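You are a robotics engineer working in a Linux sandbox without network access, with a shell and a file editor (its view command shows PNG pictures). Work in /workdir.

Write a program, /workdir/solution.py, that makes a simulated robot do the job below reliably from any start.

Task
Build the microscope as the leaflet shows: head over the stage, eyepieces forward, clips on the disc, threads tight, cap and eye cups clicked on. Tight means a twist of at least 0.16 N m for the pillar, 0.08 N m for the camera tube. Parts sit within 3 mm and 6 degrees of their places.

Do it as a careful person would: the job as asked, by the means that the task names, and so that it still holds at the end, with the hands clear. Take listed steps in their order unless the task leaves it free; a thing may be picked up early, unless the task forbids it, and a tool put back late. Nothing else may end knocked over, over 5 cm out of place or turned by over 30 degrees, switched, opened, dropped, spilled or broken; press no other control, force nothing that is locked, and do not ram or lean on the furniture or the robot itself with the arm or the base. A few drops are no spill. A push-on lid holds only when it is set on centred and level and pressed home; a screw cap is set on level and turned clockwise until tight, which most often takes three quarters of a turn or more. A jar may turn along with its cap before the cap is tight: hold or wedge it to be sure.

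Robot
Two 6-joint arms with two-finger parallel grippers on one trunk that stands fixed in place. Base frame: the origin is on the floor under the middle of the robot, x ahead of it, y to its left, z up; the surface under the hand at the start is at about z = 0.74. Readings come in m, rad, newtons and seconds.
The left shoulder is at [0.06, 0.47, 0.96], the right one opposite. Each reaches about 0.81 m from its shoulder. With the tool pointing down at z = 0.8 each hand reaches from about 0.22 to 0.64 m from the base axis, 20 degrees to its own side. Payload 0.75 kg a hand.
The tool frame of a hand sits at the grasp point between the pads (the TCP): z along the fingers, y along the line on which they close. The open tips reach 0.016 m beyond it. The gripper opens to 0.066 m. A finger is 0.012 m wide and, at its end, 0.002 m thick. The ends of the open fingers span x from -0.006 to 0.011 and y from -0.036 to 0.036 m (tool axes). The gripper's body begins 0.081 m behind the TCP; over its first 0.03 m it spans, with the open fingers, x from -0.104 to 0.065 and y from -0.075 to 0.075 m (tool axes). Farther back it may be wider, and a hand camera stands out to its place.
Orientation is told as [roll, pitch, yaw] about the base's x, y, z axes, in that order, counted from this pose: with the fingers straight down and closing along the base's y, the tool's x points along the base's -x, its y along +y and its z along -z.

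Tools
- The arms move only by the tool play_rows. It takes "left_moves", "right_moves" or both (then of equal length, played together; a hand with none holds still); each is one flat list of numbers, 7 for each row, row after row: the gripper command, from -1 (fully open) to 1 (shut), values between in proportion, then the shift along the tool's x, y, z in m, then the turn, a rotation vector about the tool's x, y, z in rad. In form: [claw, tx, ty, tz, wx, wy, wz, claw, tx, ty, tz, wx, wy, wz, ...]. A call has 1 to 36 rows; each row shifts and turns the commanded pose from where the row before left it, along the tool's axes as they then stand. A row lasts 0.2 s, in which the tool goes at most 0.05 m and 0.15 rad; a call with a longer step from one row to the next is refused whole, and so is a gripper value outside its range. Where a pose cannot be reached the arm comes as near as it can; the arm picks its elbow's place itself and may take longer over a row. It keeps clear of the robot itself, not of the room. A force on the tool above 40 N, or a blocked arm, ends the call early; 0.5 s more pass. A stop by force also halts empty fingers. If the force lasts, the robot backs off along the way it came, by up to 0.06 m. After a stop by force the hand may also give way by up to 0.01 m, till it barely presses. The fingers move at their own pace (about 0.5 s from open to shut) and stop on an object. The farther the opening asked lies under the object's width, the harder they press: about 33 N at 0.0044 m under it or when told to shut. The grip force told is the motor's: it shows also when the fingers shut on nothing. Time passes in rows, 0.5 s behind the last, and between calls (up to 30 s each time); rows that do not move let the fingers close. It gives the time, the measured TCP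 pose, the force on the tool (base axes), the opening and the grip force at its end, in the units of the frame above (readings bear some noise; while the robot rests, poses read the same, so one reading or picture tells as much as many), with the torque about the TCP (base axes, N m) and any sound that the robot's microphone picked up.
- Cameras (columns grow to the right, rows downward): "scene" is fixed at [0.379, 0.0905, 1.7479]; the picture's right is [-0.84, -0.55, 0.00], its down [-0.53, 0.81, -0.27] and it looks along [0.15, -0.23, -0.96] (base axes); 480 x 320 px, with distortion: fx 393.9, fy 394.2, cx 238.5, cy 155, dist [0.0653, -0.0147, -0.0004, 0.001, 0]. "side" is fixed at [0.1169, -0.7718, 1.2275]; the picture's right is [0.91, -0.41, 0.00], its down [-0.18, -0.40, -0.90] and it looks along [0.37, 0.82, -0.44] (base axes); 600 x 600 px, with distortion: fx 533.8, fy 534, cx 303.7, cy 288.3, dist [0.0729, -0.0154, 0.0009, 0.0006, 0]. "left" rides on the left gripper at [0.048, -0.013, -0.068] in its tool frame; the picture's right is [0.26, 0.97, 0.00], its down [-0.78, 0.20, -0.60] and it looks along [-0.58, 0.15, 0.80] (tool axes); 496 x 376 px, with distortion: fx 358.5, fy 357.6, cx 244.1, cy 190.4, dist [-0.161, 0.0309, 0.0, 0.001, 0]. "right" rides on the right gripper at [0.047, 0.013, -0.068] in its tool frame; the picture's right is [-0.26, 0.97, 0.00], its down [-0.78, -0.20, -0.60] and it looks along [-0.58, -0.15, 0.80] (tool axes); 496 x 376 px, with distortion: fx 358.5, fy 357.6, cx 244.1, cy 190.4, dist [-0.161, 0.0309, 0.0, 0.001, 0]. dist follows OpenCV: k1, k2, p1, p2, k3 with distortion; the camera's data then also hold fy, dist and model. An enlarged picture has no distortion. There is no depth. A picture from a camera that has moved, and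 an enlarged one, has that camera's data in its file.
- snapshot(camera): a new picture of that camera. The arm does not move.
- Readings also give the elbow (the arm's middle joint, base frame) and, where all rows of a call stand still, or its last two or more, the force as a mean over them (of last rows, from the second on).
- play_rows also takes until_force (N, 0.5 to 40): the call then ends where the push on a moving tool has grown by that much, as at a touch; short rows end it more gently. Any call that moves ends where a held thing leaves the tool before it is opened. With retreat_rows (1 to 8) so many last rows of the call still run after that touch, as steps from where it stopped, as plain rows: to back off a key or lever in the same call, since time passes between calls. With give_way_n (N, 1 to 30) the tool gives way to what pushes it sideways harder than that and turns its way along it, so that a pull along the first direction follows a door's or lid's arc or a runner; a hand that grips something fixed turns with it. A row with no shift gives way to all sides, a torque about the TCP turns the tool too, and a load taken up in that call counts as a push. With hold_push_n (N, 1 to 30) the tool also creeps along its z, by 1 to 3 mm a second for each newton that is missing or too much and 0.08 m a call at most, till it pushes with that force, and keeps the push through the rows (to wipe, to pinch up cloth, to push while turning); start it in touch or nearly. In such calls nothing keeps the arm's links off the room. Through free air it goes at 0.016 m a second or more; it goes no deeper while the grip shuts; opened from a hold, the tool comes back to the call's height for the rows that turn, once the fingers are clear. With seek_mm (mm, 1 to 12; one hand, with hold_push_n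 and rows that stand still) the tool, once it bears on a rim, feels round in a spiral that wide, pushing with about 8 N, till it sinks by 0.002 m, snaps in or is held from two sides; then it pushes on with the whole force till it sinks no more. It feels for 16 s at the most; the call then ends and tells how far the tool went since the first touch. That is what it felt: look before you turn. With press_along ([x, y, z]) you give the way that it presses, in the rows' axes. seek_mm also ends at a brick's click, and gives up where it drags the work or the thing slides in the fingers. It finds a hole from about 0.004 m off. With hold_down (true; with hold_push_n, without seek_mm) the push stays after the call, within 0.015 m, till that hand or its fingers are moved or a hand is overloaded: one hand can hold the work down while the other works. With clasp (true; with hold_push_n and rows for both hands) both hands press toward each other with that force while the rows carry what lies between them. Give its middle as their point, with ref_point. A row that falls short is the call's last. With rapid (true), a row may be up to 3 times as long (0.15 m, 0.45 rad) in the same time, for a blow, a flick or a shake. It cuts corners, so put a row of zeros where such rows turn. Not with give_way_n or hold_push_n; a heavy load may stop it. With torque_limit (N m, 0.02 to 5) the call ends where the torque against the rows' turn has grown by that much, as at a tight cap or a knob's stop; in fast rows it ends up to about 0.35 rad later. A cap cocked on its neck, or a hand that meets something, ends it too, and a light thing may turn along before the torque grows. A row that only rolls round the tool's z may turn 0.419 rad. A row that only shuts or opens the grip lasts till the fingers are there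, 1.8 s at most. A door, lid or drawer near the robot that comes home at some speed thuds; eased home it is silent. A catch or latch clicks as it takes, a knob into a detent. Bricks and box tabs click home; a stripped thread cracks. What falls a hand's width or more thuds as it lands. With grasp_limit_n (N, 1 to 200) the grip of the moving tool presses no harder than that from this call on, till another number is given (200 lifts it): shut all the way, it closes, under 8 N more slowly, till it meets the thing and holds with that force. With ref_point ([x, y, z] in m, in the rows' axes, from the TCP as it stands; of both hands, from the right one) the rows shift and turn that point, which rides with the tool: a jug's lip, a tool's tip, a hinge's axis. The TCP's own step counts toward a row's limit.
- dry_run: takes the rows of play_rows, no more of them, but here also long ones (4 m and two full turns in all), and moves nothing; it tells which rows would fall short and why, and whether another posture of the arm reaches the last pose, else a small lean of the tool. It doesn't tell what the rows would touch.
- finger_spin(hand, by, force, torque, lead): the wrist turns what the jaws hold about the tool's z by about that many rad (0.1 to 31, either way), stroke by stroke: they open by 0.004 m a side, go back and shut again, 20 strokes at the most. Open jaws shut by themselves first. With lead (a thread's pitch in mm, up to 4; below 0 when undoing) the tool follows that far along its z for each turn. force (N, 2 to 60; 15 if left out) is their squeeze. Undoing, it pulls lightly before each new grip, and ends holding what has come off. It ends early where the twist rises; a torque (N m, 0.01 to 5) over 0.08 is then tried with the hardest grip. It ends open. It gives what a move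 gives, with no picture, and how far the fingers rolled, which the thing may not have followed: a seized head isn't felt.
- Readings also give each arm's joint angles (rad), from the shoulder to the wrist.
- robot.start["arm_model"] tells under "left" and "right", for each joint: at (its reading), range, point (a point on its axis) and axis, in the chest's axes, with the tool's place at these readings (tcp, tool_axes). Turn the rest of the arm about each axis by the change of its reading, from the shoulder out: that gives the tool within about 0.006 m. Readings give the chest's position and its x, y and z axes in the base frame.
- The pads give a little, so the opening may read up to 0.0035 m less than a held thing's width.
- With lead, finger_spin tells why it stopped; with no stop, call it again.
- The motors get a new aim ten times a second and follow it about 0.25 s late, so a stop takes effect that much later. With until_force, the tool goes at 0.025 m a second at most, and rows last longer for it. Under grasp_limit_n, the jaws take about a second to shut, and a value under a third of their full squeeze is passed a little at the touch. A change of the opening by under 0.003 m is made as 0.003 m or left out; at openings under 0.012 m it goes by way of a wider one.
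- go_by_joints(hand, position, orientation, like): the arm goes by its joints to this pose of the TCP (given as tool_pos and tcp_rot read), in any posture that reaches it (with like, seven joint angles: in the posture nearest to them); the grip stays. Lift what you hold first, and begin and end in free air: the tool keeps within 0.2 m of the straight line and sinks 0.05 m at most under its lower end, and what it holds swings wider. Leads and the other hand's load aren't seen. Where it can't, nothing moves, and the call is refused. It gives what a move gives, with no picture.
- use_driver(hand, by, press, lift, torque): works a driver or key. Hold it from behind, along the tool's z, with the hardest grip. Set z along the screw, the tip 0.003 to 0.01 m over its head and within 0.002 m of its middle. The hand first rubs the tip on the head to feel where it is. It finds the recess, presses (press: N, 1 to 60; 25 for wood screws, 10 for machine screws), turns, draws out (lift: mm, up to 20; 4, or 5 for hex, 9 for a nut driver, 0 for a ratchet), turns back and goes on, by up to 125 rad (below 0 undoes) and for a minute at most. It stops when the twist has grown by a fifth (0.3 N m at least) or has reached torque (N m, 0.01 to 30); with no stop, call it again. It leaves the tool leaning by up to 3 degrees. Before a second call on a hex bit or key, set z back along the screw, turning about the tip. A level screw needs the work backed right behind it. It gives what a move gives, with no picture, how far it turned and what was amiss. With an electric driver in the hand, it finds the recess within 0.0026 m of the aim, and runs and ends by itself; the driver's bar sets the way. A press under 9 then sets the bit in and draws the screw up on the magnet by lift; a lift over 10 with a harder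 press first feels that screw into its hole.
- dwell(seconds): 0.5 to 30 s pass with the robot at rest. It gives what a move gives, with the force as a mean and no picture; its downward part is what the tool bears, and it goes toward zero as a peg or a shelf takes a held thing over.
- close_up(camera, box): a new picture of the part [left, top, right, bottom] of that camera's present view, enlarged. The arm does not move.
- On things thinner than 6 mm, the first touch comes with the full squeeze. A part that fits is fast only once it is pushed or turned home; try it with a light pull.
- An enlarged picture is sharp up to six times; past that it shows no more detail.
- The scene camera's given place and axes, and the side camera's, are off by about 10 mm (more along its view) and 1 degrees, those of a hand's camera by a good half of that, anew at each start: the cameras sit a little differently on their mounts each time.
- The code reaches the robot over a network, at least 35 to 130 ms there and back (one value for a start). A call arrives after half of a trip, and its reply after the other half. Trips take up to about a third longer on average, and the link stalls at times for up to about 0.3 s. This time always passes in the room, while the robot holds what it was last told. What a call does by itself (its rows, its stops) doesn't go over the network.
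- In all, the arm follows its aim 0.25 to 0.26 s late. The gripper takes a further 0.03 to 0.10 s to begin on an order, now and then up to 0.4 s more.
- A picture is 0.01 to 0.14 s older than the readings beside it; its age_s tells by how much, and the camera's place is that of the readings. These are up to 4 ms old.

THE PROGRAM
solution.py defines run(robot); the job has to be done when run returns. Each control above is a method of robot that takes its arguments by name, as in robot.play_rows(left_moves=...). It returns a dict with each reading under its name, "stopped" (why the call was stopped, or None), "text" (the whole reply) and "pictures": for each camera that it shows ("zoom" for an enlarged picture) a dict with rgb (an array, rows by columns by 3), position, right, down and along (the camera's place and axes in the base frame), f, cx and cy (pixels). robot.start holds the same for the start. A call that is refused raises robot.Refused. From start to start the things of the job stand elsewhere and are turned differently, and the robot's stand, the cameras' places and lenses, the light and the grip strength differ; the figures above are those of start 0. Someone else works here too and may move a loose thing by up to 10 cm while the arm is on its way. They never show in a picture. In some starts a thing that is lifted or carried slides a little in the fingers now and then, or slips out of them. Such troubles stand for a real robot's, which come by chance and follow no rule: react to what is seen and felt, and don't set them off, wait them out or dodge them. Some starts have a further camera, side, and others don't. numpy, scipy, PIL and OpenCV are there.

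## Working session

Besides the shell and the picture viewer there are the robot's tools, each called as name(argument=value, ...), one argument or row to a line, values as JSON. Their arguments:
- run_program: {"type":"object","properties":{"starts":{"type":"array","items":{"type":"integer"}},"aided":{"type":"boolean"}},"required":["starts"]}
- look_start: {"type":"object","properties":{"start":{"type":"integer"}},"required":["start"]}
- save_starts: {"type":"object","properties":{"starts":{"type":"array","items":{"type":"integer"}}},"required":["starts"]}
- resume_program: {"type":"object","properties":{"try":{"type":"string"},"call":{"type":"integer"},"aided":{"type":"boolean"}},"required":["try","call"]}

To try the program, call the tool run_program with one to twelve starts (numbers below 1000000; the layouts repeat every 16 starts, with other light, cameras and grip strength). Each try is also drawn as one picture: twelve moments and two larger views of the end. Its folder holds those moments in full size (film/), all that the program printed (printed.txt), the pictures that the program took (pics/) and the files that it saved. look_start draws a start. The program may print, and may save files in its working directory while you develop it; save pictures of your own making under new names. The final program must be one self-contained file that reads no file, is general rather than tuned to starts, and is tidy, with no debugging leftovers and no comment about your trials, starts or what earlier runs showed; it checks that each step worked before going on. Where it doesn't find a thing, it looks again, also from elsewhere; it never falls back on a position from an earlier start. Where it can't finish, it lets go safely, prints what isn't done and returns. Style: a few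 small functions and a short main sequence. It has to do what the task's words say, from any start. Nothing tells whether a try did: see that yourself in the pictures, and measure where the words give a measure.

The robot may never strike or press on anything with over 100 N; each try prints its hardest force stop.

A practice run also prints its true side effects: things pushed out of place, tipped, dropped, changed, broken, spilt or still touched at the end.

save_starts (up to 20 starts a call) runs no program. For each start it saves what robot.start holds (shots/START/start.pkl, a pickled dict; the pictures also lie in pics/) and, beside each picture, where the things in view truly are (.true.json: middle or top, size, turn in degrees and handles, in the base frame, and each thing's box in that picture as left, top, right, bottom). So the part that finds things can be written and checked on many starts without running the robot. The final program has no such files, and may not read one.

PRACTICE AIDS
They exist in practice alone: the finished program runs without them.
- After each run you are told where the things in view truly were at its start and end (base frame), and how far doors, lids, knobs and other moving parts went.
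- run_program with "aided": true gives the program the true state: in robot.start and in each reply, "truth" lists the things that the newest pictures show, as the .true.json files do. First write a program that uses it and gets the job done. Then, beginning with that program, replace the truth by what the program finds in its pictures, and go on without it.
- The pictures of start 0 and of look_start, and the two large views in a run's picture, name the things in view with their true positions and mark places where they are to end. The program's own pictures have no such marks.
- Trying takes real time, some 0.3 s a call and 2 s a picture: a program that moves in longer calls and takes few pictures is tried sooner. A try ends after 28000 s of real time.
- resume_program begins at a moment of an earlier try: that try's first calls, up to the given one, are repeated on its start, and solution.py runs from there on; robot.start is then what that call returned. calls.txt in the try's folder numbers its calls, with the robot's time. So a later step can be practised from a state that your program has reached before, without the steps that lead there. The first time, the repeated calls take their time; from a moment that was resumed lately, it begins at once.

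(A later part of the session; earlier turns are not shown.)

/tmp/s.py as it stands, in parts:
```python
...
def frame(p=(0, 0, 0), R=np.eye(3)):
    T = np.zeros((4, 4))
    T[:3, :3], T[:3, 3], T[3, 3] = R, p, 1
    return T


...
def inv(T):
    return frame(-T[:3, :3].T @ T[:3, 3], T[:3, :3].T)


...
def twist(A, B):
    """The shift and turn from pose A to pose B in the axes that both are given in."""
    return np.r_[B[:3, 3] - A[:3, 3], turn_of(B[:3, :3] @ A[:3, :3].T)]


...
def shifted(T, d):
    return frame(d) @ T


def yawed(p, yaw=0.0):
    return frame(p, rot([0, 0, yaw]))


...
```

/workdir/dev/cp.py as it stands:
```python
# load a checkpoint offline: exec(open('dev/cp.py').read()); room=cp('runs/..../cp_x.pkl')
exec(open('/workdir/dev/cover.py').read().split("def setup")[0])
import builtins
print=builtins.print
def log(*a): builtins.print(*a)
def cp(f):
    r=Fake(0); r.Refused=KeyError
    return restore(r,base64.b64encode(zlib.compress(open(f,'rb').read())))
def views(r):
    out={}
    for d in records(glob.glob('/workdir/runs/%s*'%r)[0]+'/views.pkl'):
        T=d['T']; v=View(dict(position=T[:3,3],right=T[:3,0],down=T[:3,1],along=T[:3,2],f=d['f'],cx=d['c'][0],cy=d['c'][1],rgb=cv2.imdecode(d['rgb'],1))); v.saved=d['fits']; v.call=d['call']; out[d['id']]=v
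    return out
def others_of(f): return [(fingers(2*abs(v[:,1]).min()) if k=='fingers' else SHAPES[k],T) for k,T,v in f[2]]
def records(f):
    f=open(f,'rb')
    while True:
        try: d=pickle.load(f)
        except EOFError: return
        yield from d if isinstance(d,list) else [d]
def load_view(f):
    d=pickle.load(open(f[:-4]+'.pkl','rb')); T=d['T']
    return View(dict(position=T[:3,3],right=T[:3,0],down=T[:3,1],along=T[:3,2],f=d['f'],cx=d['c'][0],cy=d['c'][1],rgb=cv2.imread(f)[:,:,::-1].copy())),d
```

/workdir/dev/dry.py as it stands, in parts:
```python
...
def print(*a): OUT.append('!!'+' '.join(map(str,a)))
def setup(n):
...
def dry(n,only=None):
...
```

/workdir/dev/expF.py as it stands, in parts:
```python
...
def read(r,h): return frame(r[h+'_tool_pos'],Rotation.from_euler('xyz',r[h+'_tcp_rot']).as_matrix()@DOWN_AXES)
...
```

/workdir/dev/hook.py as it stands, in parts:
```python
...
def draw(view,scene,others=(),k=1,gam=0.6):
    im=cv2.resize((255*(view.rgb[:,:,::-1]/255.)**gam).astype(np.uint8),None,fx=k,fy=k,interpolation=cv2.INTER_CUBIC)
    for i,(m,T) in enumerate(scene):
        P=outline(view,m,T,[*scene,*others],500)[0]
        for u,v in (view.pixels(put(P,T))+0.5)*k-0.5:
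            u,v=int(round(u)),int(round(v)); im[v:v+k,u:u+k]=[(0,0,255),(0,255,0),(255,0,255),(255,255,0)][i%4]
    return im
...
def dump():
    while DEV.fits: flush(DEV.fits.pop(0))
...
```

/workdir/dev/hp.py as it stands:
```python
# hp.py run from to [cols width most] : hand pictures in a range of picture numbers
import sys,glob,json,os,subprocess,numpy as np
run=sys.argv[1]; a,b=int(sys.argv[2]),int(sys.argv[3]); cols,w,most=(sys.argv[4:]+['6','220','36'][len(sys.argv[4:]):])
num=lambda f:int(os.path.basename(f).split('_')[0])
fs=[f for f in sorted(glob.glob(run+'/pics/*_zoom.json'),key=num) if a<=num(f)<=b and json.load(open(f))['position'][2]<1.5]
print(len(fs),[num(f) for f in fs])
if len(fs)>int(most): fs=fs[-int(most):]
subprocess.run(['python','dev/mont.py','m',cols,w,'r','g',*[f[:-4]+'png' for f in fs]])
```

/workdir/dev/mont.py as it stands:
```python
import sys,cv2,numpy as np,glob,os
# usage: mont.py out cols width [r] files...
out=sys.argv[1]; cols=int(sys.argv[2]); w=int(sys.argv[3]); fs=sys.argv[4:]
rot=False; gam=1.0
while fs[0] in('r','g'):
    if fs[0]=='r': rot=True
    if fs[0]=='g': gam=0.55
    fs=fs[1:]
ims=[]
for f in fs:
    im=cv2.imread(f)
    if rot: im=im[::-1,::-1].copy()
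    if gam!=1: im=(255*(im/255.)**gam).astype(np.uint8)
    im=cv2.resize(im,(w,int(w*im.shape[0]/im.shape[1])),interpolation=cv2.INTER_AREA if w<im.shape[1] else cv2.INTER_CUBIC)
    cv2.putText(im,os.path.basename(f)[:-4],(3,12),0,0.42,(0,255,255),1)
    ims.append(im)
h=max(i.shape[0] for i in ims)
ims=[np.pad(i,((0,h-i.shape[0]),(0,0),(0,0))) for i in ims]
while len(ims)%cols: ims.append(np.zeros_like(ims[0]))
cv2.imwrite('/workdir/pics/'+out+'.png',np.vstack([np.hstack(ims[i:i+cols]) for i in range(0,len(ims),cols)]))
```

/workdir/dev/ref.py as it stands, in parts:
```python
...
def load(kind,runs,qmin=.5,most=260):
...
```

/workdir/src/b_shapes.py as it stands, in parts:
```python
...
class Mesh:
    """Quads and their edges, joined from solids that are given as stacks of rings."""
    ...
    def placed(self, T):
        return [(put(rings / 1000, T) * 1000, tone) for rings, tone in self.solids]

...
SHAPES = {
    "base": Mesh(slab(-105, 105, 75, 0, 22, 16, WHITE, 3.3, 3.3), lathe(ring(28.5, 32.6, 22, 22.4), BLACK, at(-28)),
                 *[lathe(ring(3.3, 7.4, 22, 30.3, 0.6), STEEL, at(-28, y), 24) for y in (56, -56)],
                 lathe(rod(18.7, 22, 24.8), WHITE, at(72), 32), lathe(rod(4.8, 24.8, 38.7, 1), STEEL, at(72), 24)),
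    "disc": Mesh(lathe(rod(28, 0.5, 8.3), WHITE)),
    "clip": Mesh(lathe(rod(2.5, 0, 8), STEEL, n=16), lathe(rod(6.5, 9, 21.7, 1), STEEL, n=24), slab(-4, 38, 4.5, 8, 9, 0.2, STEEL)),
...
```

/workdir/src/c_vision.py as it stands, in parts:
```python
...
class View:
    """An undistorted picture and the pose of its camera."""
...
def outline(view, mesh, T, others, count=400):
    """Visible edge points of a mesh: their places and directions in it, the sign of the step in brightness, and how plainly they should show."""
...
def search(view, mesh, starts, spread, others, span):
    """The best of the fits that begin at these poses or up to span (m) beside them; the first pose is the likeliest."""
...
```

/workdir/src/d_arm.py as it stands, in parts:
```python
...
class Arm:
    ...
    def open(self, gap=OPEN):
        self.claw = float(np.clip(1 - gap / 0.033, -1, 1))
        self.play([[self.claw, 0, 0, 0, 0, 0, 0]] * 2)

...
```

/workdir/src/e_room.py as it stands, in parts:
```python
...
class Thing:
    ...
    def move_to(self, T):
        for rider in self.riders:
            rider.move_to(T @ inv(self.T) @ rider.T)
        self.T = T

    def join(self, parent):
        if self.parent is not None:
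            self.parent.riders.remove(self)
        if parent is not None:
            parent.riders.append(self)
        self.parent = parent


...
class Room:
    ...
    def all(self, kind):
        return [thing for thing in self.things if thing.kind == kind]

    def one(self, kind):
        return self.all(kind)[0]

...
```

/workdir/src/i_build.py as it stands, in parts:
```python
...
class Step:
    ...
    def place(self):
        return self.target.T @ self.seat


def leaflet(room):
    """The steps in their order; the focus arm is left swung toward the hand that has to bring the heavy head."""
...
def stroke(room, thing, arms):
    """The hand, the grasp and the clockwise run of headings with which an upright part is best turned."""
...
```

```bash
cd /workdir && cat > dev/hs.py <<'E'
# head strokes in built states
__name__='x'; exec(open('/workdir/dev/dry.py').read())
def built(n,upto,B=None,swivel=0,turn=0):
    room=setup(n)
    if B is not None: room.one('base').T=B
    for step in leaflet(room):
        t=next(t for t in room.all(step.kind) if not t.fitted); t.move_to(step.place()); t.join(step.target)
        if step.kind=='head':
            room.one('arm').move_to(room.one('pillar').T@yawed((0,0,.099),np.radians(swivel))); t.move_to(t.T@yawed((0,0,0),np.radians(turn)))
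        if step.name==upto: return room
def runs(room):
    s=''
    for arm in room.arms:
        try: a,g,run=stroke(room,room.one('head'),[arm]); s+='%s%d/%d%s '%(arm.name[0].upper(),len(run),np.degrees(np.arccos(-g[2,2]))+.5,'^'*int(g[2,0]>0))
        except Trouble: s+=arm.name[0].upper()+'-- '
    return s
if len(sys.argv)>1:
  for n in map(int,sys.argv[1:]):
    builtins.print(n,mm(setup(n).one('base').T[:2,3]),' | '.join(runs(built(n,u,None,sw,tu)) for u,sw,tu in (('head',0,0),('camera tube',0,0),('camera tube',-12,0),('camera tube',12,0),('right eyepiece',0,0),('right eye cup',0,0))),flush=True)
E
time (python dev/hs.py 0 1 2 3 4 5 6 7 > /tmp/a.txt & python dev/hs.py 8 9 10 11 12 13 14 15 > /tmp/b.txt; wait); cat /tmp/a.txt /tmp/b.txt
```

```text
0 [542. -57.] R8/70 L5/80^  | R8/70 L5/80^  | R7/70 L6/75  | R9/70 L5/70  | R6/85 L5/80^  | R6/85 L5/80^ 
1 [524. -73.] R9/70 L5/80  | R9/70 L5/80  | R8/70 L6/75  | R8/80 L5/70  | R5/80^ L4/80^  | R5/80^ L4/80^ 
2 [555.  49.] R5/80^ L8/70  | R5/80^ L8/70  | R4/80 L8/70  | R6/70 L7/75  | R5/80^ L6/85  | R5/80^ L6/85 
3 [508. -62.] R8/75 L6/75  | R8/75 L6/75  | R8/70 L6/75  | R8/80 L5/80  | R-- L5/80^  | R-- L5/80^ 
4 [507. -52.] R8/75 L6/75  | R8/75 L6/75  | R8/70 L7/75  | R8/80 L6/70  | R5/80^ L4/90  | R5/80^ L4/90 
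5 [553. -79.] R8/70 L4/80^  | R8/70 L4/80^  | R8/70 L5/75  | R9/70 L--  | R6/85 L4/80^  | R6/85 L4/80^ 
6 [537. -32.] R8/70 L6/75  | R8/70 L6/75  | R7/75 L7/70  | R8/70 L5/80  | R6/85 L4/90  | R6/85 L4/90 
7 [486. -80.] R9/75 L6/75  | R9/75 L6/75  | R8/80 L6/75  | R9/75 L5/80  | R4/80^ L4/80^  | R5/80^ L4/80^ 
8 [551. -48.] R8/70 L5/80  | R8/70 L5/80  | R7/70 L6/75  | R8/70 L4/80  | R6/85 L4/80^  | R6/85 L4/80^ 
9 [543. -36.] R8/70 L6/75  | R8/70 L6/75  | R7/70 L6/75  | R8/70 L5/80  | R6/85 L4/85  | R6/85 L4/85 
10 [557. -52.] R8/70 L5/75  | R8/70 L5/75  | R7/70 L5/80  | R8/70 L4/75  | R7/80^ L4/80^  | R7/80^ L4/80^ 
11 [544. -55.] R8/70 L5/75  | R8/80^ L5/75  | R8/70 L6/70  | R8/80^ L4/75  | R8/80^ L--  | R8/80^ L-- 
12 [496. -88.] R9/75 L5/80  | R9/75 L5/80  | R8/80 L6/75  | R9/75 L5/70  | R4/90 L4/80^  | R6/80^ L4/80^ 
13 [514. -59.] R9/70 L6/75  | R9/70 L6/75  | R8/70 L6/75  | R8/80 L5/80  | R4/90 L4/80^  | R6/80^ L4/80^ 
14 [510. -66.] R8/80 L6/70  | R8/80 L6/70  | R9/70 L6/75  | R8/80 L5/75  | R5/90 L4/80^  | R6/80^ L4/80^ 
15 [527. -84.] R8/80 L5/75  | R8/80 L5/75  | R9/70 L5/80^  | R8/80 L4/75  | R5/90 L4/80  | R6/80^ L-- 
real	1m14.277s
user	2m25.950s
sys	0m0.175s
```

```bash
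cd /workdir && cat > dev/jumps.py <<'E'
exec(open('dev/cp.py').read())
import collections
rows=collections.defaultdict(list)
for r in sorted(glob.glob('runs/05[1-3]_*')):
    if not os.path.exists(r+'/views.pkl'): continue
    for d in records(r+'/views.pkl'):
        for k,(T,q,oth,prior,spread) in d['fits'].items():
            if q>0.3 and d['T'][2,3]<1.5:
                W=d['T']; rows[(k,tuple(np.round(spread,4)))].append((r[-2:],d['id'],q,*(1e3*(W@T-W@prior)[:3,3]),np.degrees(twist(np.eye(4),inv(prior)@T)[5])))
pickle.dump(dict(rows),open('/tmp/jumps.pkl','wb'))
E
sed -i '1i import os' dev/jumps.py; python dev/jumps.py; python - <<'E'
import pickle,numpy as np
R=pickle.load(open('/tmp/jumps.pkl','rb'))
for k,v in sorted(R.items(),key=lambda kv:(kv[0][1],kv[0][0])):
    d=np.array([np.linalg.norm(x[3:6]) for x in v]); q=np.array([x[2] for x in v])
    if len(v)>=8: print(k[0].ljust(8),str([float(x) for x in k[1]]).replace(' ',''),len(v),'q%.2f/%.2f'%(np.median(q),np.percentile(q,5)),'d %.1f %.1f %.1f'%(np.median(d),np.percentile(d,95),d.max()),[(v[i][0],v[i][1],round(v[i][2],2)) for i in np.argsort(-d)[:1]])
E
```

```text
eyepiece [0.001,0.001,0.001,0.003,0.003,0.0001] 21 q0.55/0.40 d 0.5 0.8 0.9 [('53', 174, 0.55)]
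pillar   [0.001,0.001,0.001,0.003,0.003,0.0001] 17 q0.78/0.55 d 0.4 0.7 0.8 [('51', 74, 0.75)]
base     [0.001,0.001,0.001,0.003,0.003,0.005] 61 q0.70/0.51 d 0.6 1.1 1.7 [('37', 24, 0.72)]
head     [0.001,0.001,0.001,0.003,0.003,0.005] 32 q0.66/0.57 d 0.5 0.9 1.1 [('53', 154, 0.74)]
camera   [0.001,0.001,0.001,0.01,0.01,0.0001] 20 q0.80/0.73 d 0.1 0.2 0.2 [('37', 144, 0.77)]
cap      [0.001,0.001,0.001,0.01,0.01,0.0001] 32 q0.82/0.66 d 0.0 0.2 0.3 [('47', 89, 0.67)]
collar   [0.001,0.001,0.001,0.01,0.01,0.0001] 34 q0.79/0.71 d 0.1 0.2 0.3 [('37', 76, 0.77)]
cup      [0.001,0.001,0.001,0.01,0.01,0.0001] 43 q0.51/0.37 d 0.2 1.3 2.1 [('38', 175, 0.55)]
disc     [0.001,0.001,0.001,0.01,0.01,0.0001] 33 q0.77/0.64 d 0.4 0.9 1.2 [('49', 24, 0.72)]
eyepiece [0.001,0.001,0.001,0.01,0.01,0.0001] 41 q0.55/0.47 d 0.1 0.4 0.4 [('49', 162, 0.48)]
pillar   [0.001,0.001,0.001,0.01,0.01,0.0001] 32 q0.62/0.41 d 0.2 1.1 1.4 [('54', 46, 0.79)]
tube     [0.001,0.001,0.001,0.01,0.01,0.0001] 25 q0.80/0.69 d 0.1 0.3 0.4 [('47', 28, 0.71)]
arm      [0.001,0.001,0.001,0.01,0.01,0.02] 32 q0.70/0.64 d 0.1 0.1 0.1 [('49', 89, 0.66)]
clip     [0.001,0.001,0.001,0.01,0.01,0.02] 55 q0.74/0.58 d 0.1 0.3 0.5 [('54', 29, 0.81)]
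head     [0.001,0.001,0.001,0.01,0.01,0.02] 43 q0.52/0.39 d 0.1 0.4 0.4 [('54', 107, 0.42)]
camera   [0.0015,0.0015,0.003,0.03,0.03,0.0001] 10 q0.73/0.65 d 1.3 1.6 1.6 [('53', 145, 0.7)]
cap      [0.0015,0.0015,0.003,0.03,0.03,0.0001] 12 q0.85/0.76 d 1.0 2.1 2.5 [('50', 92, 0.78)]
collar   [0.0015,0.0015,0.003,0.03,0.03,0.0001] 12 q0.83/0.56 d 1.2 1.8 1.9 [('50', 71, 0.75)]
cup      [0.0015,0.0015,0.003,0.03,0.03,0.0001] 17 q0.69/0.63 d 1.6 2.8 2.9 [('53', 185, 0.69)]
disc     [0.0015,0.0015,0.003,0.03,0.03,0.0001] 12 q0.98/0.94 d 0.9 1.6 1.6 [('54', 25, 0.99)]
eyepiece [0.0015,0.0015,0.003,0.03,0.03,0.0001] 20 q0.55/0.47 d 0.9 1.7 2.7 [('49', 157, 0.47)]
pillar   [0.0015,0.0015,0.003,0.03,0.03,0.0001] 12 q0.71/0.59 d 0.7 1.7 1.9 [('38', 51, 0.79)]
tube     [0.0015,0.0015,0.003,0.03,0.03,0.0001] 11 q0.80/0.67 d 0.6 0.8 0.9 [('33', 110, 0.89)]
arm      [0.0015,0.0015,0.003,0.03,0.03,0.1] 12 q0.68/0.59 d 0.7 1.8 1.9 [('38', 89, 0.74)]
clip     [0.0015,0.0015,0.003,0.03,0.03,0.1] 27 q0.83/0.69 d 0.7 1.3 1.7 [('37', 41, 0.9)]
head     [0.0015,0.0015,0.003,0.03,0.03,0.1] 11 q0.67/0.59 d 0.8 1.4 1.8 [('52', 98, 0.64)]
camera   [0.002,0.002,0.001,0.004,0.004,0.0001] 14 q0.80/0.73 d 0.5 0.8 0.9 [('51', 141, 0.78)]
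cap      [0.002,0.002,0.001,0.004,0.004,0.0001] 22 q0.81/0.58 d 0.6 1.2 1.3 [('51', 85, 0.81)]
collar   [0.002,0.002,0.001,0.004,0.004,0.0001] 22 q0.77/0.55 d 0.6 1.1 1.4 [('49', 76, 0.51)]
cup      [0.002,0.002,0.001,0.004,0.004,0.0001] 31 q0.63/0.36 d 0.7 1.1 1.3 [('49', 200, 0.62)]
disc     [0.002,0.002,0.001,0.004,0.004,0.0001] 20 q0.92/0.90 d 0.5 0.8 0.9 [('55', 25, 0.94)]
eyepiece [0.002,0.002,0.001,0.004,0.004,0.0001] 25 q0.56/0.43 d 0.5 0.9 1.1 [('51', 148, 0.65)]
pillar   [0.002,0.002,0.001,0.004,0.004,0.0001] 38 q0.70/0.51 d 0.6 1.5 1.6 [('53', 52, 0.81)]
tube     [0.002,0.002,0.001,0.004,0.004,0.0001] 18 q0.76/0.61 d 0.6 1.3 1.7 [('49', 113, 0.59)]
arm      [0.002,0.002,0.001,0.004,0.004,0.04] 13 q0.73/0.65 d 0.4 0.9 1.0 [('48', 79, 0.75)]
clip     [0.002,0.002,0.001,0.004,0.004,0.04] 34 q0.75/0.46 d 0.5 1.2 2.4 [('44', 66, 0.45)]
head     [0.002,0.002,0.001,0.004,0.004,0.04] 96 q0.61/0.50 d 0.5 1.1 2.0 [('55', 194, 0.62)]
pillar   [0.002,0.002,0.002,0.004,0.004,0.0001] 27 q0.68/0.54 d 0.6 1.5 2.2 [('50', 92, 0.75)]
base     [0.002,0.002,0.002,0.004,0.004,0.01] 51 q0.83/0.73 d 0.7 1.4 1.9 [('55', 50, 0.75)]
eyepiece [0.002,0.002,0.002,0.012,0.012,0.0001] 17 q0.60/0.39 d 2.5 4.1 4.5 [('48', 187, 0.6)]
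tube     [0.002,0.002,0.002,0.012,0.012,0.0001] 10 q0.59/0.50 d 0.7 3.1 3.6 [('54', 166, 0.56)]
arm      [0.002,0.002,0.002,0.012,0.012,0.012] 11 q0.77/0.74 d 0.9 1.7 2.2 [('49', 107, 0.74)]
head     [0.002,0.002,0.002,0.012,0.012,0.012] 31 q0.65/0.54 d 1.1 2.4 2.6 [('49', 117, 0.54)]
camera   [0.002,0.002,0.002,0.02,0.02,0.0001] 14 q0.83/0.76 d 1.4 2.1 2.3 [('49', 147, 0.72)]
cap      [0.002,0.002,0.002,0.02,0.02,0.0001] 21 q0.79/0.62 d 1.1 1.8 1.8 [('47', 83, 0.63)]
collar   [0.002,0.002,0.002,0.02,0.02,0.0001] 21 q0.76/0.64 d 1.5 2.4 3.5 [('33', 71, 0.78)]
cup      [0.002,0.002,0.002,0.02,0.02,0.0001] 38 q0.45/0.35 d 1.7 2.7 3.3 [('51', 163, 0.55)]
disc     [0.002,0.002,0.002,0.02,0.02,0.0001] 20 q0.79/0.71 d 1.2 2.3 2.3 [('45', 43, 0.76)]
eyepiece [0.002,0.002,0.002,0.02,0.02,0.0001] 23 q0.57/0.47 d 1.4 2.1 2.8 [('55', 148, 0.57)]
pillar   [0.002,0.002,0.002,0.02,0.02,0.0001] 26 q0.64/0.42 d 0.8 1.9 2.5 [('55', 47, 0.59)]
tube     [0.002,0.002,0.002,0.02,0.02,0.0001] 16 q0.76/0.67 d 1.7 2.4 2.9 [('38', 117, 0.82)]
arm      [0.002,0.002,0.002,0.02,0.02,0.05] 13 q0.70/0.63 d 1.2 2.3 2.4 [('54', 83, 0.7)]
clip     [0.002,0.002,0.002,0.02,0.02,0.05] 30 q0.67/0.43 d 0.8 1.9 2.2 [('37', 35, 0.6)]
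head     [0.002,0.002,0.002,0.02,0.02,0.05] 23 q0.60/0.42 d 0.8 1.6 1.7 [('49', 100, 0.52)]
base     [0.003,0.003,0.0006,0.003,0.003,0.045] 224 q0.93/0.86 d 0.6 1.5 6.0 [('53', 70, 0.91)]
head     [0.003,0.003,0.0006,0.003,0.003,0.045] 218 q0.69/0.54 d 0.6 1.2 3.2 [('49', 138, 0.55)]
pillar   [0.003,0.003,0.002,0.004,0.004,0.0001] 44 q0.72/0.52 d 1.0 2.2 2.3 [('52', 78, 0.7)]
base     [0.003,0.003,0.002,0.004,0.004,0.01] 57 q0.73/0.56 d 1.1 2.4 4.1 [('55', 35, 0.79)]
eyepiece [0.003,0.003,0.002,0.02,0.02,0.0001] 25 q0.62/0.49 d 1.3 1.8 1.9 [('54', 188, 0.58)]
tube     [0.003,0.003,0.002,0.02,0.02,0.0001] 10 q0.80/0.63 d 1.2 2.4 2.6 [('55', 142, 0.81)]
arm      [0.003,0.003,0.002,0.02,0.02,0.03] 12 q0.74/0.65 d 1.5 2.5 3.0 [('49', 102, 0.6)]
head     [0.003,0.003,0.002,0.02,0.02,0.03] 31 q0.70/0.59 d 1.1 1.9 2.5 [('49', 155, 0.6)]
head     [0.003,0.006,0.002,0.02,0.02,0.1] 116 q0.66/0.55 d 1.4 3.0 4.7 [('53', 186, 0.66)]
pillar   [0.004,0.004,0.002,0.004,0.004,0.0001] 12 q0.71/0.62 d 0.9 1.9 2.1 [('52', 46, 0.67)]
base     [0.004,0.004,0.002,0.004,0.004,0.02] 116 q0.87/0.76 d 0.8 1.4 2.3 [('51', 177, 0.83)]
head     [0.004,0.004,0.002,0.02,0.02,0.06] 68 q0.67/0.59 d 1.7 3.3 5.7 [('55', 115, 0.65)]
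fingers  [0.004,0.004,0.004,0.005,0.005,0.005] 32 q0.74/0.52 d 1.2 5.0 5.8 [('44', 9, 0.56)]
cap      [0.008,0.008,0.008,0.15,0.15,0.0001] 14 q0.75/0.47 d 2.3 5.6 7.1 [('45', 62, 0.48)]
cup      [0.008,0.008,0.008,0.15,0.15,0.0001] 22 q0.70/0.48 d 2.5 6.0 7.7 [('49', 203, 0.47)]
eyepiece [0.008,0.008,0.008,0.15,0.15,0.0001] 20 q0.45/0.31 d 3.9 8.7 9.7 [('46', 72, 0.34)]
pillar   [0.008,0.008,0.008,0.15,0.15,0.0001] 8 q0.66/0.48 d 3.2 7.1 7.8 [('46', 51, 0.69)]
tube     [0.008,0.008,0.008,0.15,0.15,0.0001] 9 q0.69/0.35 d 2.0 8.8 8.9 [('44', 82, 0.66)]
clip     [0.008,0.008,0.008,0.15,0.15,0.15] 11 q0.69/0.58 d 2.2 5.5 6.3 [('47', 50, 0.73)]
collar   [0.008,0.008,0.008,0.15,0.15,0.15] 11 q0.71/0.37 d 1.5 3.9 4.3 [('47', 84, 0.84)]
cup      [0.008,0.008,0.008,0.15,0.15,0.15] 45 q0.63/0.42 d 5.8 9.8 10.8 [('49', 226, 0.46)]
eyepiece [0.008,0.008,0.008,0.15,0.15,0.15] 20 q0.47/0.35 d 2.9 6.8 9.4 [('47', 100, 0.52)]
camera   [0.02,0.02,0.0015,0.004,0.004,0.0001] 15 q0.79/0.56 d 1.3 5.4 11.7 [('32', 139, 0.31)]
cap      [0.02,0.02,0.0015,0.004,0.004,0.0001] 19 q0.78/0.67 d 1.8 3.0 4.2 [('50', 83, 0.88)]
collar   [0.02,0.02,0.0015,0.004,0.004,0.0001] 21 q0.74/0.67 d 2.0 4.9 8.6 [('45', 20, 0.77)]
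cup      [0.02,0.02,0.0015,0.004,0.004,0.0001] 31 q0.65/0.41 d 1.9 2.8 4.0 [('55', 168, 0.69)]
disc     [0.02,0.02,0.0015,0.004,0.004,0.0001] 19 q0.95/0.90 d 1.7 3.3 3.8 [('55', 24, 0.96)]
eyepiece [0.02,0.02,0.0015,0.004,0.004,0.0001] 25 q0.58/0.48 d 1.5 3.9 6.7 [('33', 151, 0.48)]
pillar   [0.02,0.02,0.0015,0.004,0.004,0.0001] 25 q0.65/0.55 d 1.5 3.3 4.1 [('37', 46, 0.72)]
tube     [0.02,0.02,0.0015,0.004,0.004,0.0001] 17 q0.73/0.61 d 1.9 3.7 3.7 [('32', 106, 0.7)]
arm      [0.02,0.02,0.0015,0.004,0.004,0.2] 13 q0.76/0.68 d 1.2 3.3 3.8 [('50', 77, 0.75)]
clip     [0.02,0.02,0.0015,0.004,0.004,0.2] 30 q0.74/0.57 d 2.3 4.6 5.9 [('55', 32, 0.74)]
head     [0.02,0.02,0.0015,0.004,0.004,0.2] 26 q0.69/0.64 d 2.1 4.8 5.2 [('55', 91, 0.69)]
base     [0.02,0.02,0.02,0.1,0.1,0.1] 288 q0.84/0.77 d 0.0 0.1 16.1 [('38', 11, 0.86)]
```

```bash
cd /workdir && cat > dev/t65.py <<'E'
exec(open('dev/cp.py').read())
def pic(r,n):
    j=json.load(open('runs/%s/pics/%03d_zoom.json'%(r,n))); j['rgb']=cv2.imread('runs/%s/pics/%03d_zoom.png'%(r,n))[:,:,::-1].copy(); return View(j)
if __name__=='__main__':
  r='055_start65'; H=yawed((.526,-.077,.74),np.radians(-6))@frame((-.028,0,.095))
  tubeT=frame((.0153,0,.0911)); both=Mesh(*SHAPES['head'].solids,*SHAPES['tube'].placed(tubeT))
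  v=pic(r,1010); mount=None
  best=max((search(v,both,[inv(v.T)@shifted(H,np.array(d))],[.02]*3+[.1]*3,[],.02) for d in itertools.product((-.01,0,.01),repeat=3)),key=lambda x:x[1]); print(best[1],mm((v.T@best[0]-H)[:3,3]))
  H=v.T@best[0]; ims=[]
  for n in [1010,1016,1022,1028,1034,1040,1047,1053,1059,1065,1071,1077,1083,1089,1095,1102,1108,1114,1120,1126,1132]:
    v=pic(r,n); oth=[(SHAPES['tube'],inv(v.T)@H@tubeT)]
    T,q=search(v,SHAPES['head'],[inv(v.T)@H],[.003,.003,.0006,.003,.003,.045],oth,.006)
    print(n,'q%.2f'%q,tw(twist(H,v.T@T)),len(outline(v,SHAPES['head'],T,oth)[0]),'cam',mm(v.T[:3,3]))
    if q>.3: H=v.T@T
    if n in(1010,1114,1120,1126): ims.append(draw(v,[(SHAPES['head'],T),(SHAPES['tube'],T@tubeT)])[::-1,::-1])
  cv2.imwrite('pics/m.png',np.vstack([np.hstack(ims[:2]),np.hstack(ims[2:])]))
E
python dev/t65.py
```

```text
0.42257025426717415 [ 0.5  6.8 11.9]
1010 q0.75 [-0.4 -2.6 -0.2  0.1  0.  -1. ] 282 cam [ 492.9 -153.7  949.8]
1016 q0.68 [ 0.  -0.2  0.3 -0.   0.   0.1] 272 cam [ 493.2 -155.1  950.2]
1022 q0.73 [-0.1  0.2 -0.3  0.   0.  -0. ] 264 cam [ 495.  -155.5  950.7]
1028 q0.67 [-0.1 -0.2  0.2 -0.  -0.  -0.3] 261 cam [ 493.8 -155.9  950.9]
1034 q0.69 [ 0.3  0.2  0.  -0.   0.1 -0.1] 259 cam [ 495.1 -154.8  950.2]
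1040 q0.66 [-0.  -0.1  0.1  0.   0.  -0. ] 263 cam [ 495.9 -155.3  951.1]
1047 q0.72 [ 0.   0.3 -0.4 -0.   0.  -0.2] 258 cam [ 495.4 -155.2  950.3]
1053 q0.69 [-0.3  0.2  0.2 -0.   0.  -0.2] 276 cam [ 495.  -155.1  949.3]
1059 q0.69 [ 0.   0.4  0.  -0.   0.  -0.3] 253 cam [ 494.5 -155.2  950.8]
1065 q0.67 [ 0.  -0.2  0.   0.   0.  -0.2] 270 cam [ 495.7 -155.3  949.9]
1071 q0.65 [ 0.2 -0.  -0.1 -0.  -0.  -0.4] 254 cam [ 495.2 -154.6  951.1]
1077 q0.66 [-0.1  0.2 -0.1  0.  -0.  -0.2] 261 cam [ 494.6 -154.4  951.8]
1083 q0.72 [ 0.1 -0.1  0.2  0.   0.  -0.5] 274 cam [ 494.6 -156.3  950.4]
1089 q0.67 [-0.1 -0.  -0.1  0.   0.  -0.4] 273 cam [ 495.5 -156.   950.1]
1095 q0.71 [ 0.1  0.3  0.1  0.   0.1 -0.3] 279 cam [ 496.4 -156.4  949. ]
1102 q0.68 [-0.3  0.3 -0.1 -0.   0.  -0.3] 265 cam [ 495.3 -156.3  950.3]
1108 q0.68 [ 0.1 -0.   0.1  0.  -0.  -0.3] 255 cam [ 495.3 -156.   950.6]
1114 q0.65 [ 0.1 -0.   0.   0.   0.1  0.1] 267 cam [ 497.1 -156.9  950.2]
1120 q0.65 [-0.2  0.2  0.1 -0.1 -0.1 -0.3] 247 cam [ 495.8 -156.1  951.7]
1126 q0.38 [ 1.8  1.8  0.6 -0.   0.1 -0.7] 253 cam [ 496.6 -157.8  951.2]
1132 q0.47 [ 4.6  0.7 -0.7 -0.   0.  -2.3] 159 cam [ 497.9 -153.8  962.9]
```

View /workdir/pics/m.png

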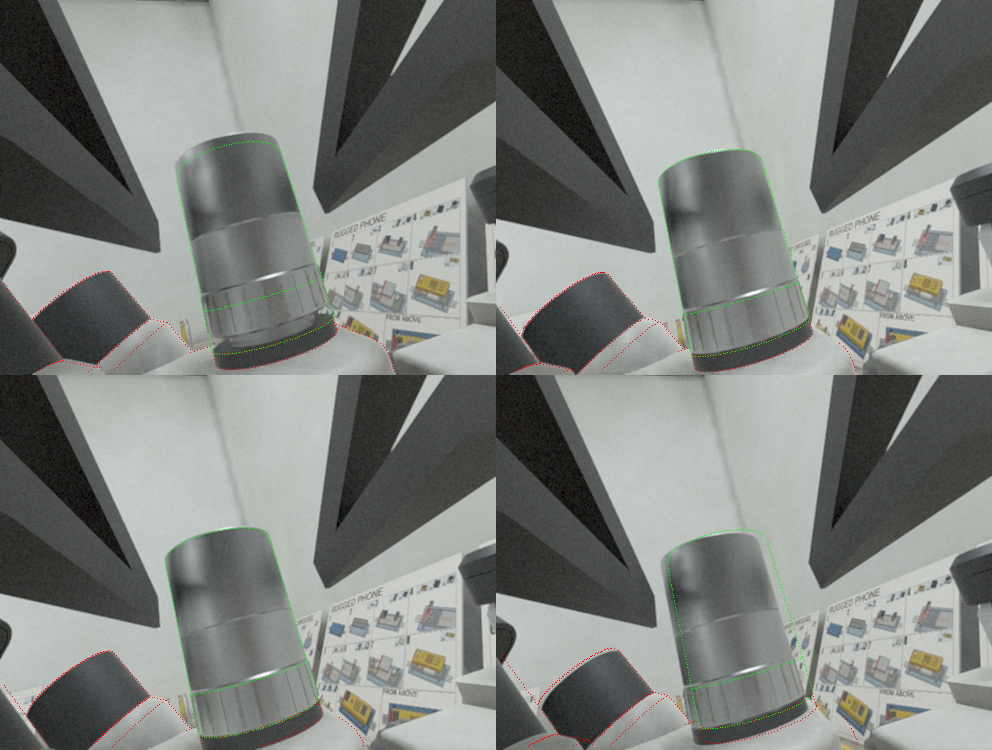

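```bash
cd /workdir && grep -H "slipped" runs/0[3-5]*/printed.txt | sed 's/runs\///; s/\/printed.txt//' | cut -c1-100; ls runs | cut -d_ -f1 | uniq -c | awk '$2>=40{printf "%s:%s ",$2,$1}'; python dev/hp.py runs/055_start63 560 640 5 260 15
```

```text
051_start32:head: the head slipped out of the fingers
051_start32:camera: the camera slipped out of the fingers
051_start34:head: the head slipped out of the fingers
051_start37:left eye cup: the cup slipped out of the fingers
051_start37:left eye cup: the cup slipped out of the fingers
051_start37:left eye cup: the cup slipped out of the fingers
052_start46:drop eyepiece: the eyepiece slipped out of the fingers
052_start47:drop eyepiece: the eyepiece slipped out of the fingers
055_start61:focus arm: the arm slipped out of the fingers
055_start63:focus arm: the arm slipped out of the fingers
040:1 041:1 042:1 043:1 044:1 045:1 046:1 047:1 048:1 049:12 050:1 051:12 052:4 053:8 054:1 055:10 14 [568, 572, 574, 586, 600, 602, 604, 606, 609, 612, 614, 616, 627, 629]
```

View /workdir/pics/m.png

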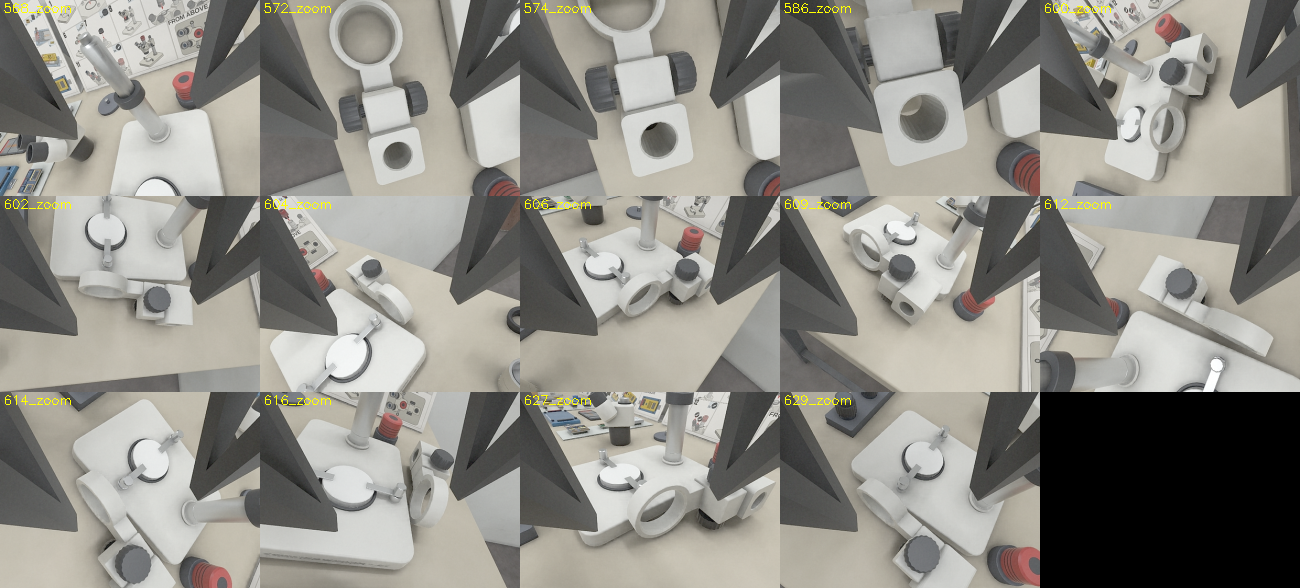

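```bash
cd /workdir && sed -n 535,566p runs/055_start63/calls.txt | awk '{printf "%s:%s:%s ", $1,$2,substr($4,1,4)}'; echo; for r in 051_start32 051_start34; do echo "## $r"; grep -n -B8 -A6 "slipped" runs/$r/log.txt | cut -c1-210; done; grep -h "hang right" runs/0[45]*/printed.txt | sort | uniq -c
```

```text
535:834.5:play 536:835.4:play 537:836.2:play 538:837.0:play 539:837.8:play 540:839.8:play 541:842.0:play 542:842.1:clos 543:845.9:play 544:853.8:play 545:855.2:play 546:856.0:go_b 547:857.4:play 548:857.5:clos 549:857.6:clos 550:857.8:clos 551:857.9:clos 552:858.0:clos 553:858.1:clos 554:891.9:play 555:892.0:clos 556:895.8:play 557:895.9:clos 558:922.7:play 559:922.8:clos 560:928.2:play 561:928.3:clos 562:953.9:play 563:954.0:clos 564:962.2:play 565:963.0:play 566:963.1:clos 
## 051_start32
215-[659 1141s] CHECKPOINT pillar_cap call 659
216-[659 1141s] ==== STEP head
217-[671 1167s]  locate head v88 q0.68 [ 0.8  1.4 -0.2 -0.  -0.   0.2] at [595.8 119.9 739.8]
218-[672 1170s]  run_up off [ 0.4  1.9 -0.5] F [-4.7  2.9  0.5]
219-[673 1170s]  locate head v89 q0.66 [ 0.1  0.3  0.1 -0.  -0.   0. ] at [595.9 120.1 739.9]
220-[680 1178s]  feed 6 miss [-0.6 -0.1 -0. ] [-0. -0.  0.] F [-4.2  3.5  1.1]
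221-[688 1186s]  feed 8 miss [ 0.2 -0.2 -0.6] [-0.1 -0.1 -0.1] F [-3.3  3.1  0.6]
222-[690 1193s] STOPPED play_rows stopped in row 17 (left hand): the held thing left the tool; the commanded pose is now the measured one
223:[690 1193s] PRINT head: the head slipped out of the fingers
224-[701 1209s] HUNT head was inf True [531.2 129.8 760.6] [ 11.6   0.1 -20.6   1.4   1.4  -2. ]
225-[701 1209s] plan head SPOT L10^ h0 [-39  64  40   6  66 139] [-68  54  59  11  66  78] cost 0.7 cpu 5.1
226-[705 1248s]  locate head v90 q0.69 [ 1.5  1.6  0.2 -0.  -0.   0.2] at [544.3 131.5 740.2]
227-[706 1250s]  run_up off [-0.8  0.9 -1.6] F [-4.7  2.8 -0.3]
228-[707 1250s]  locate head v91 q0.69 [ 0.1 -0.5 -0.5  0.  -0.1 -0.1] at [544.4 130.9 739.7]
229-[715 1259s]  feed 7 miss [-0.7  0.2 -0.8] [0.2 0.1 0. ] F [-3.   0.4  0.9]
--
342-[1048 1959s] ==== STEP camera
343-[1056 1967s] plan camera direct R50^ h0 [ 13  71  48  55  27 104] [ 32  43  59  44  49 110] cost 1.0 cpu 0.4
344-[1059 1977s]  locate camera v135 q0.77 [ 0.8  0.3  0.7  0.  -0.  -0. ] at [ 730.8 -224.2  742.7]
345-[1060 1979s]  run_up off [-1.4  1.3 -1.7] F [-4.8 -1.1  1.1]
346-[1061 1979s]  locate camera v136 q0.79 [-0.2 -0.2 -0.4  0.  -0.   0. ] at [ 730.5 -224.4  742.2]
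347-[1070 1989s]  feed 8 miss [ 0.3  0.1 -0.1] [0.4 0.4 0.1] F [-5.9 -1.6  1.9]
348-[1073 1994s]  hold camera v137 q0.84 [-0.6 -0.4  1.2  0.  -0.1 -0. ] gap 38.9 
349-[1074 1997s] STOPPED play_rows stopped in row 5 (right hand): the held thing left the tool; the commanded pose is now the measured one
350:[1074 1997s] PRINT camera: the camera slipped out of the fingers
351-[1084 2008s] HUNT camera was inf True [ 697.4 -242.   896.5] [-164.4  490.4 -156.5   -0.3    0.3   43.6]
352-[1084 2008s] plan camera direct L50^ h0 [-46  61  70  57  64  51] [-52  51  45  18  33 153] cost 1.5 cpu 0.5
353-[1087 2021s]  locate camera v138 q0.28 [0. 0. 0. 0. 0. 0.] at [533.  248.4 740. ]
354-[1087 2021s] PRINT camera: the camera is not where it was
355-[1095 2030s] HUNT camera was inf True [533.  248.4 740. ] [  0.   0.  -0.   0.  -0. -45.]
356-[1095 2030s] plan camera direct L50^ h0 [-46  61  70  57  64  51] [-52  51  45  18  33 153] cost 1.5 cpu 0.5
## 051_start34
311-[908 1530s]  locate head v122 q0.66 [-0.8  1.   0.  -0.1  0.   0.1] at [630.9 202.2 740. ]
312-[909 1532s]  run_up off [ 2.  -1.   1.9] F [-4.2  2.4  0.9]
313-[910 1532s]  locate head v123 q0.60 [ 0.1 -0.4 -0.2 -0.1  0.  -0. ] at [630.9 201.8 739.8]
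314-[919 1541s]  feed 8 miss [-1.1  0.2  0.6] [0.7 0.7 0.1] F [-0.5  1.2  1. ]
315-[926 1548s]  feed 7 miss [ 0.6 -0.1 -0.4] [ 0.3  0.4 -0. ] F [-5.6  2.8  0.6]
316-[930 1556s]  hold head v124 q0.56 [ 13.3   4.3 -18.8   2.9  -7.2  -0.3] gap 57.6 
317-[932 1559s]  hold head v125 q0.59 [ 0.3  0.3 -0.   0.2 -0.2 -0. ] gap 57.6 
318-[933 1569s] STOPPED play_rows stopped in row 34 (left hand): the held thing left the tool; the commanded pose is now the measured one
319:[933 1569s] PRINT head: the head slipped out of the fingers
320-[940 1581s] HUNT rest was 0.87 True [388.8 125.8 740. ] [-92.   -9.3  -0.    0.    0.  -28.8]
      1 head: the head does not hang right in the hand
      2 left eye cup: the cup does not hang right in the hand
      1 pillar: the pillar does not hang right in the hand
      1 restand clip: the clip does not hang right in the hand
      6 right eye cup: the cup does not hang right in the hand
```

```bash
cd /workdir && python dev/crop.py runs/055_start61 0.52 -0.2 0.77 110 scene 500 900 16; cp pics/m.png pics/m1.png; python dev/hp.py runs/055_start61 590 720 6 220 18; python - <<'E'
import cv2,numpy as np
a,b=cv2.imread('/workdir/pics/m1.png'),cv2.imread('/workdir/pics/m.png'); w=max(a.shape[1],b.shape[1])
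cv2.imwrite('/workdir/pics/m.png',np.vstack([np.pad(i,((0,0),(0,w-i.shape[1]),(0,0))) for i in (a,b)]))
E
```

```text
5
16 [593, 604, 607, 609, 622, 636, 638, 640, 643, 645, 658, 660, 665, 704, 717, 719]
```

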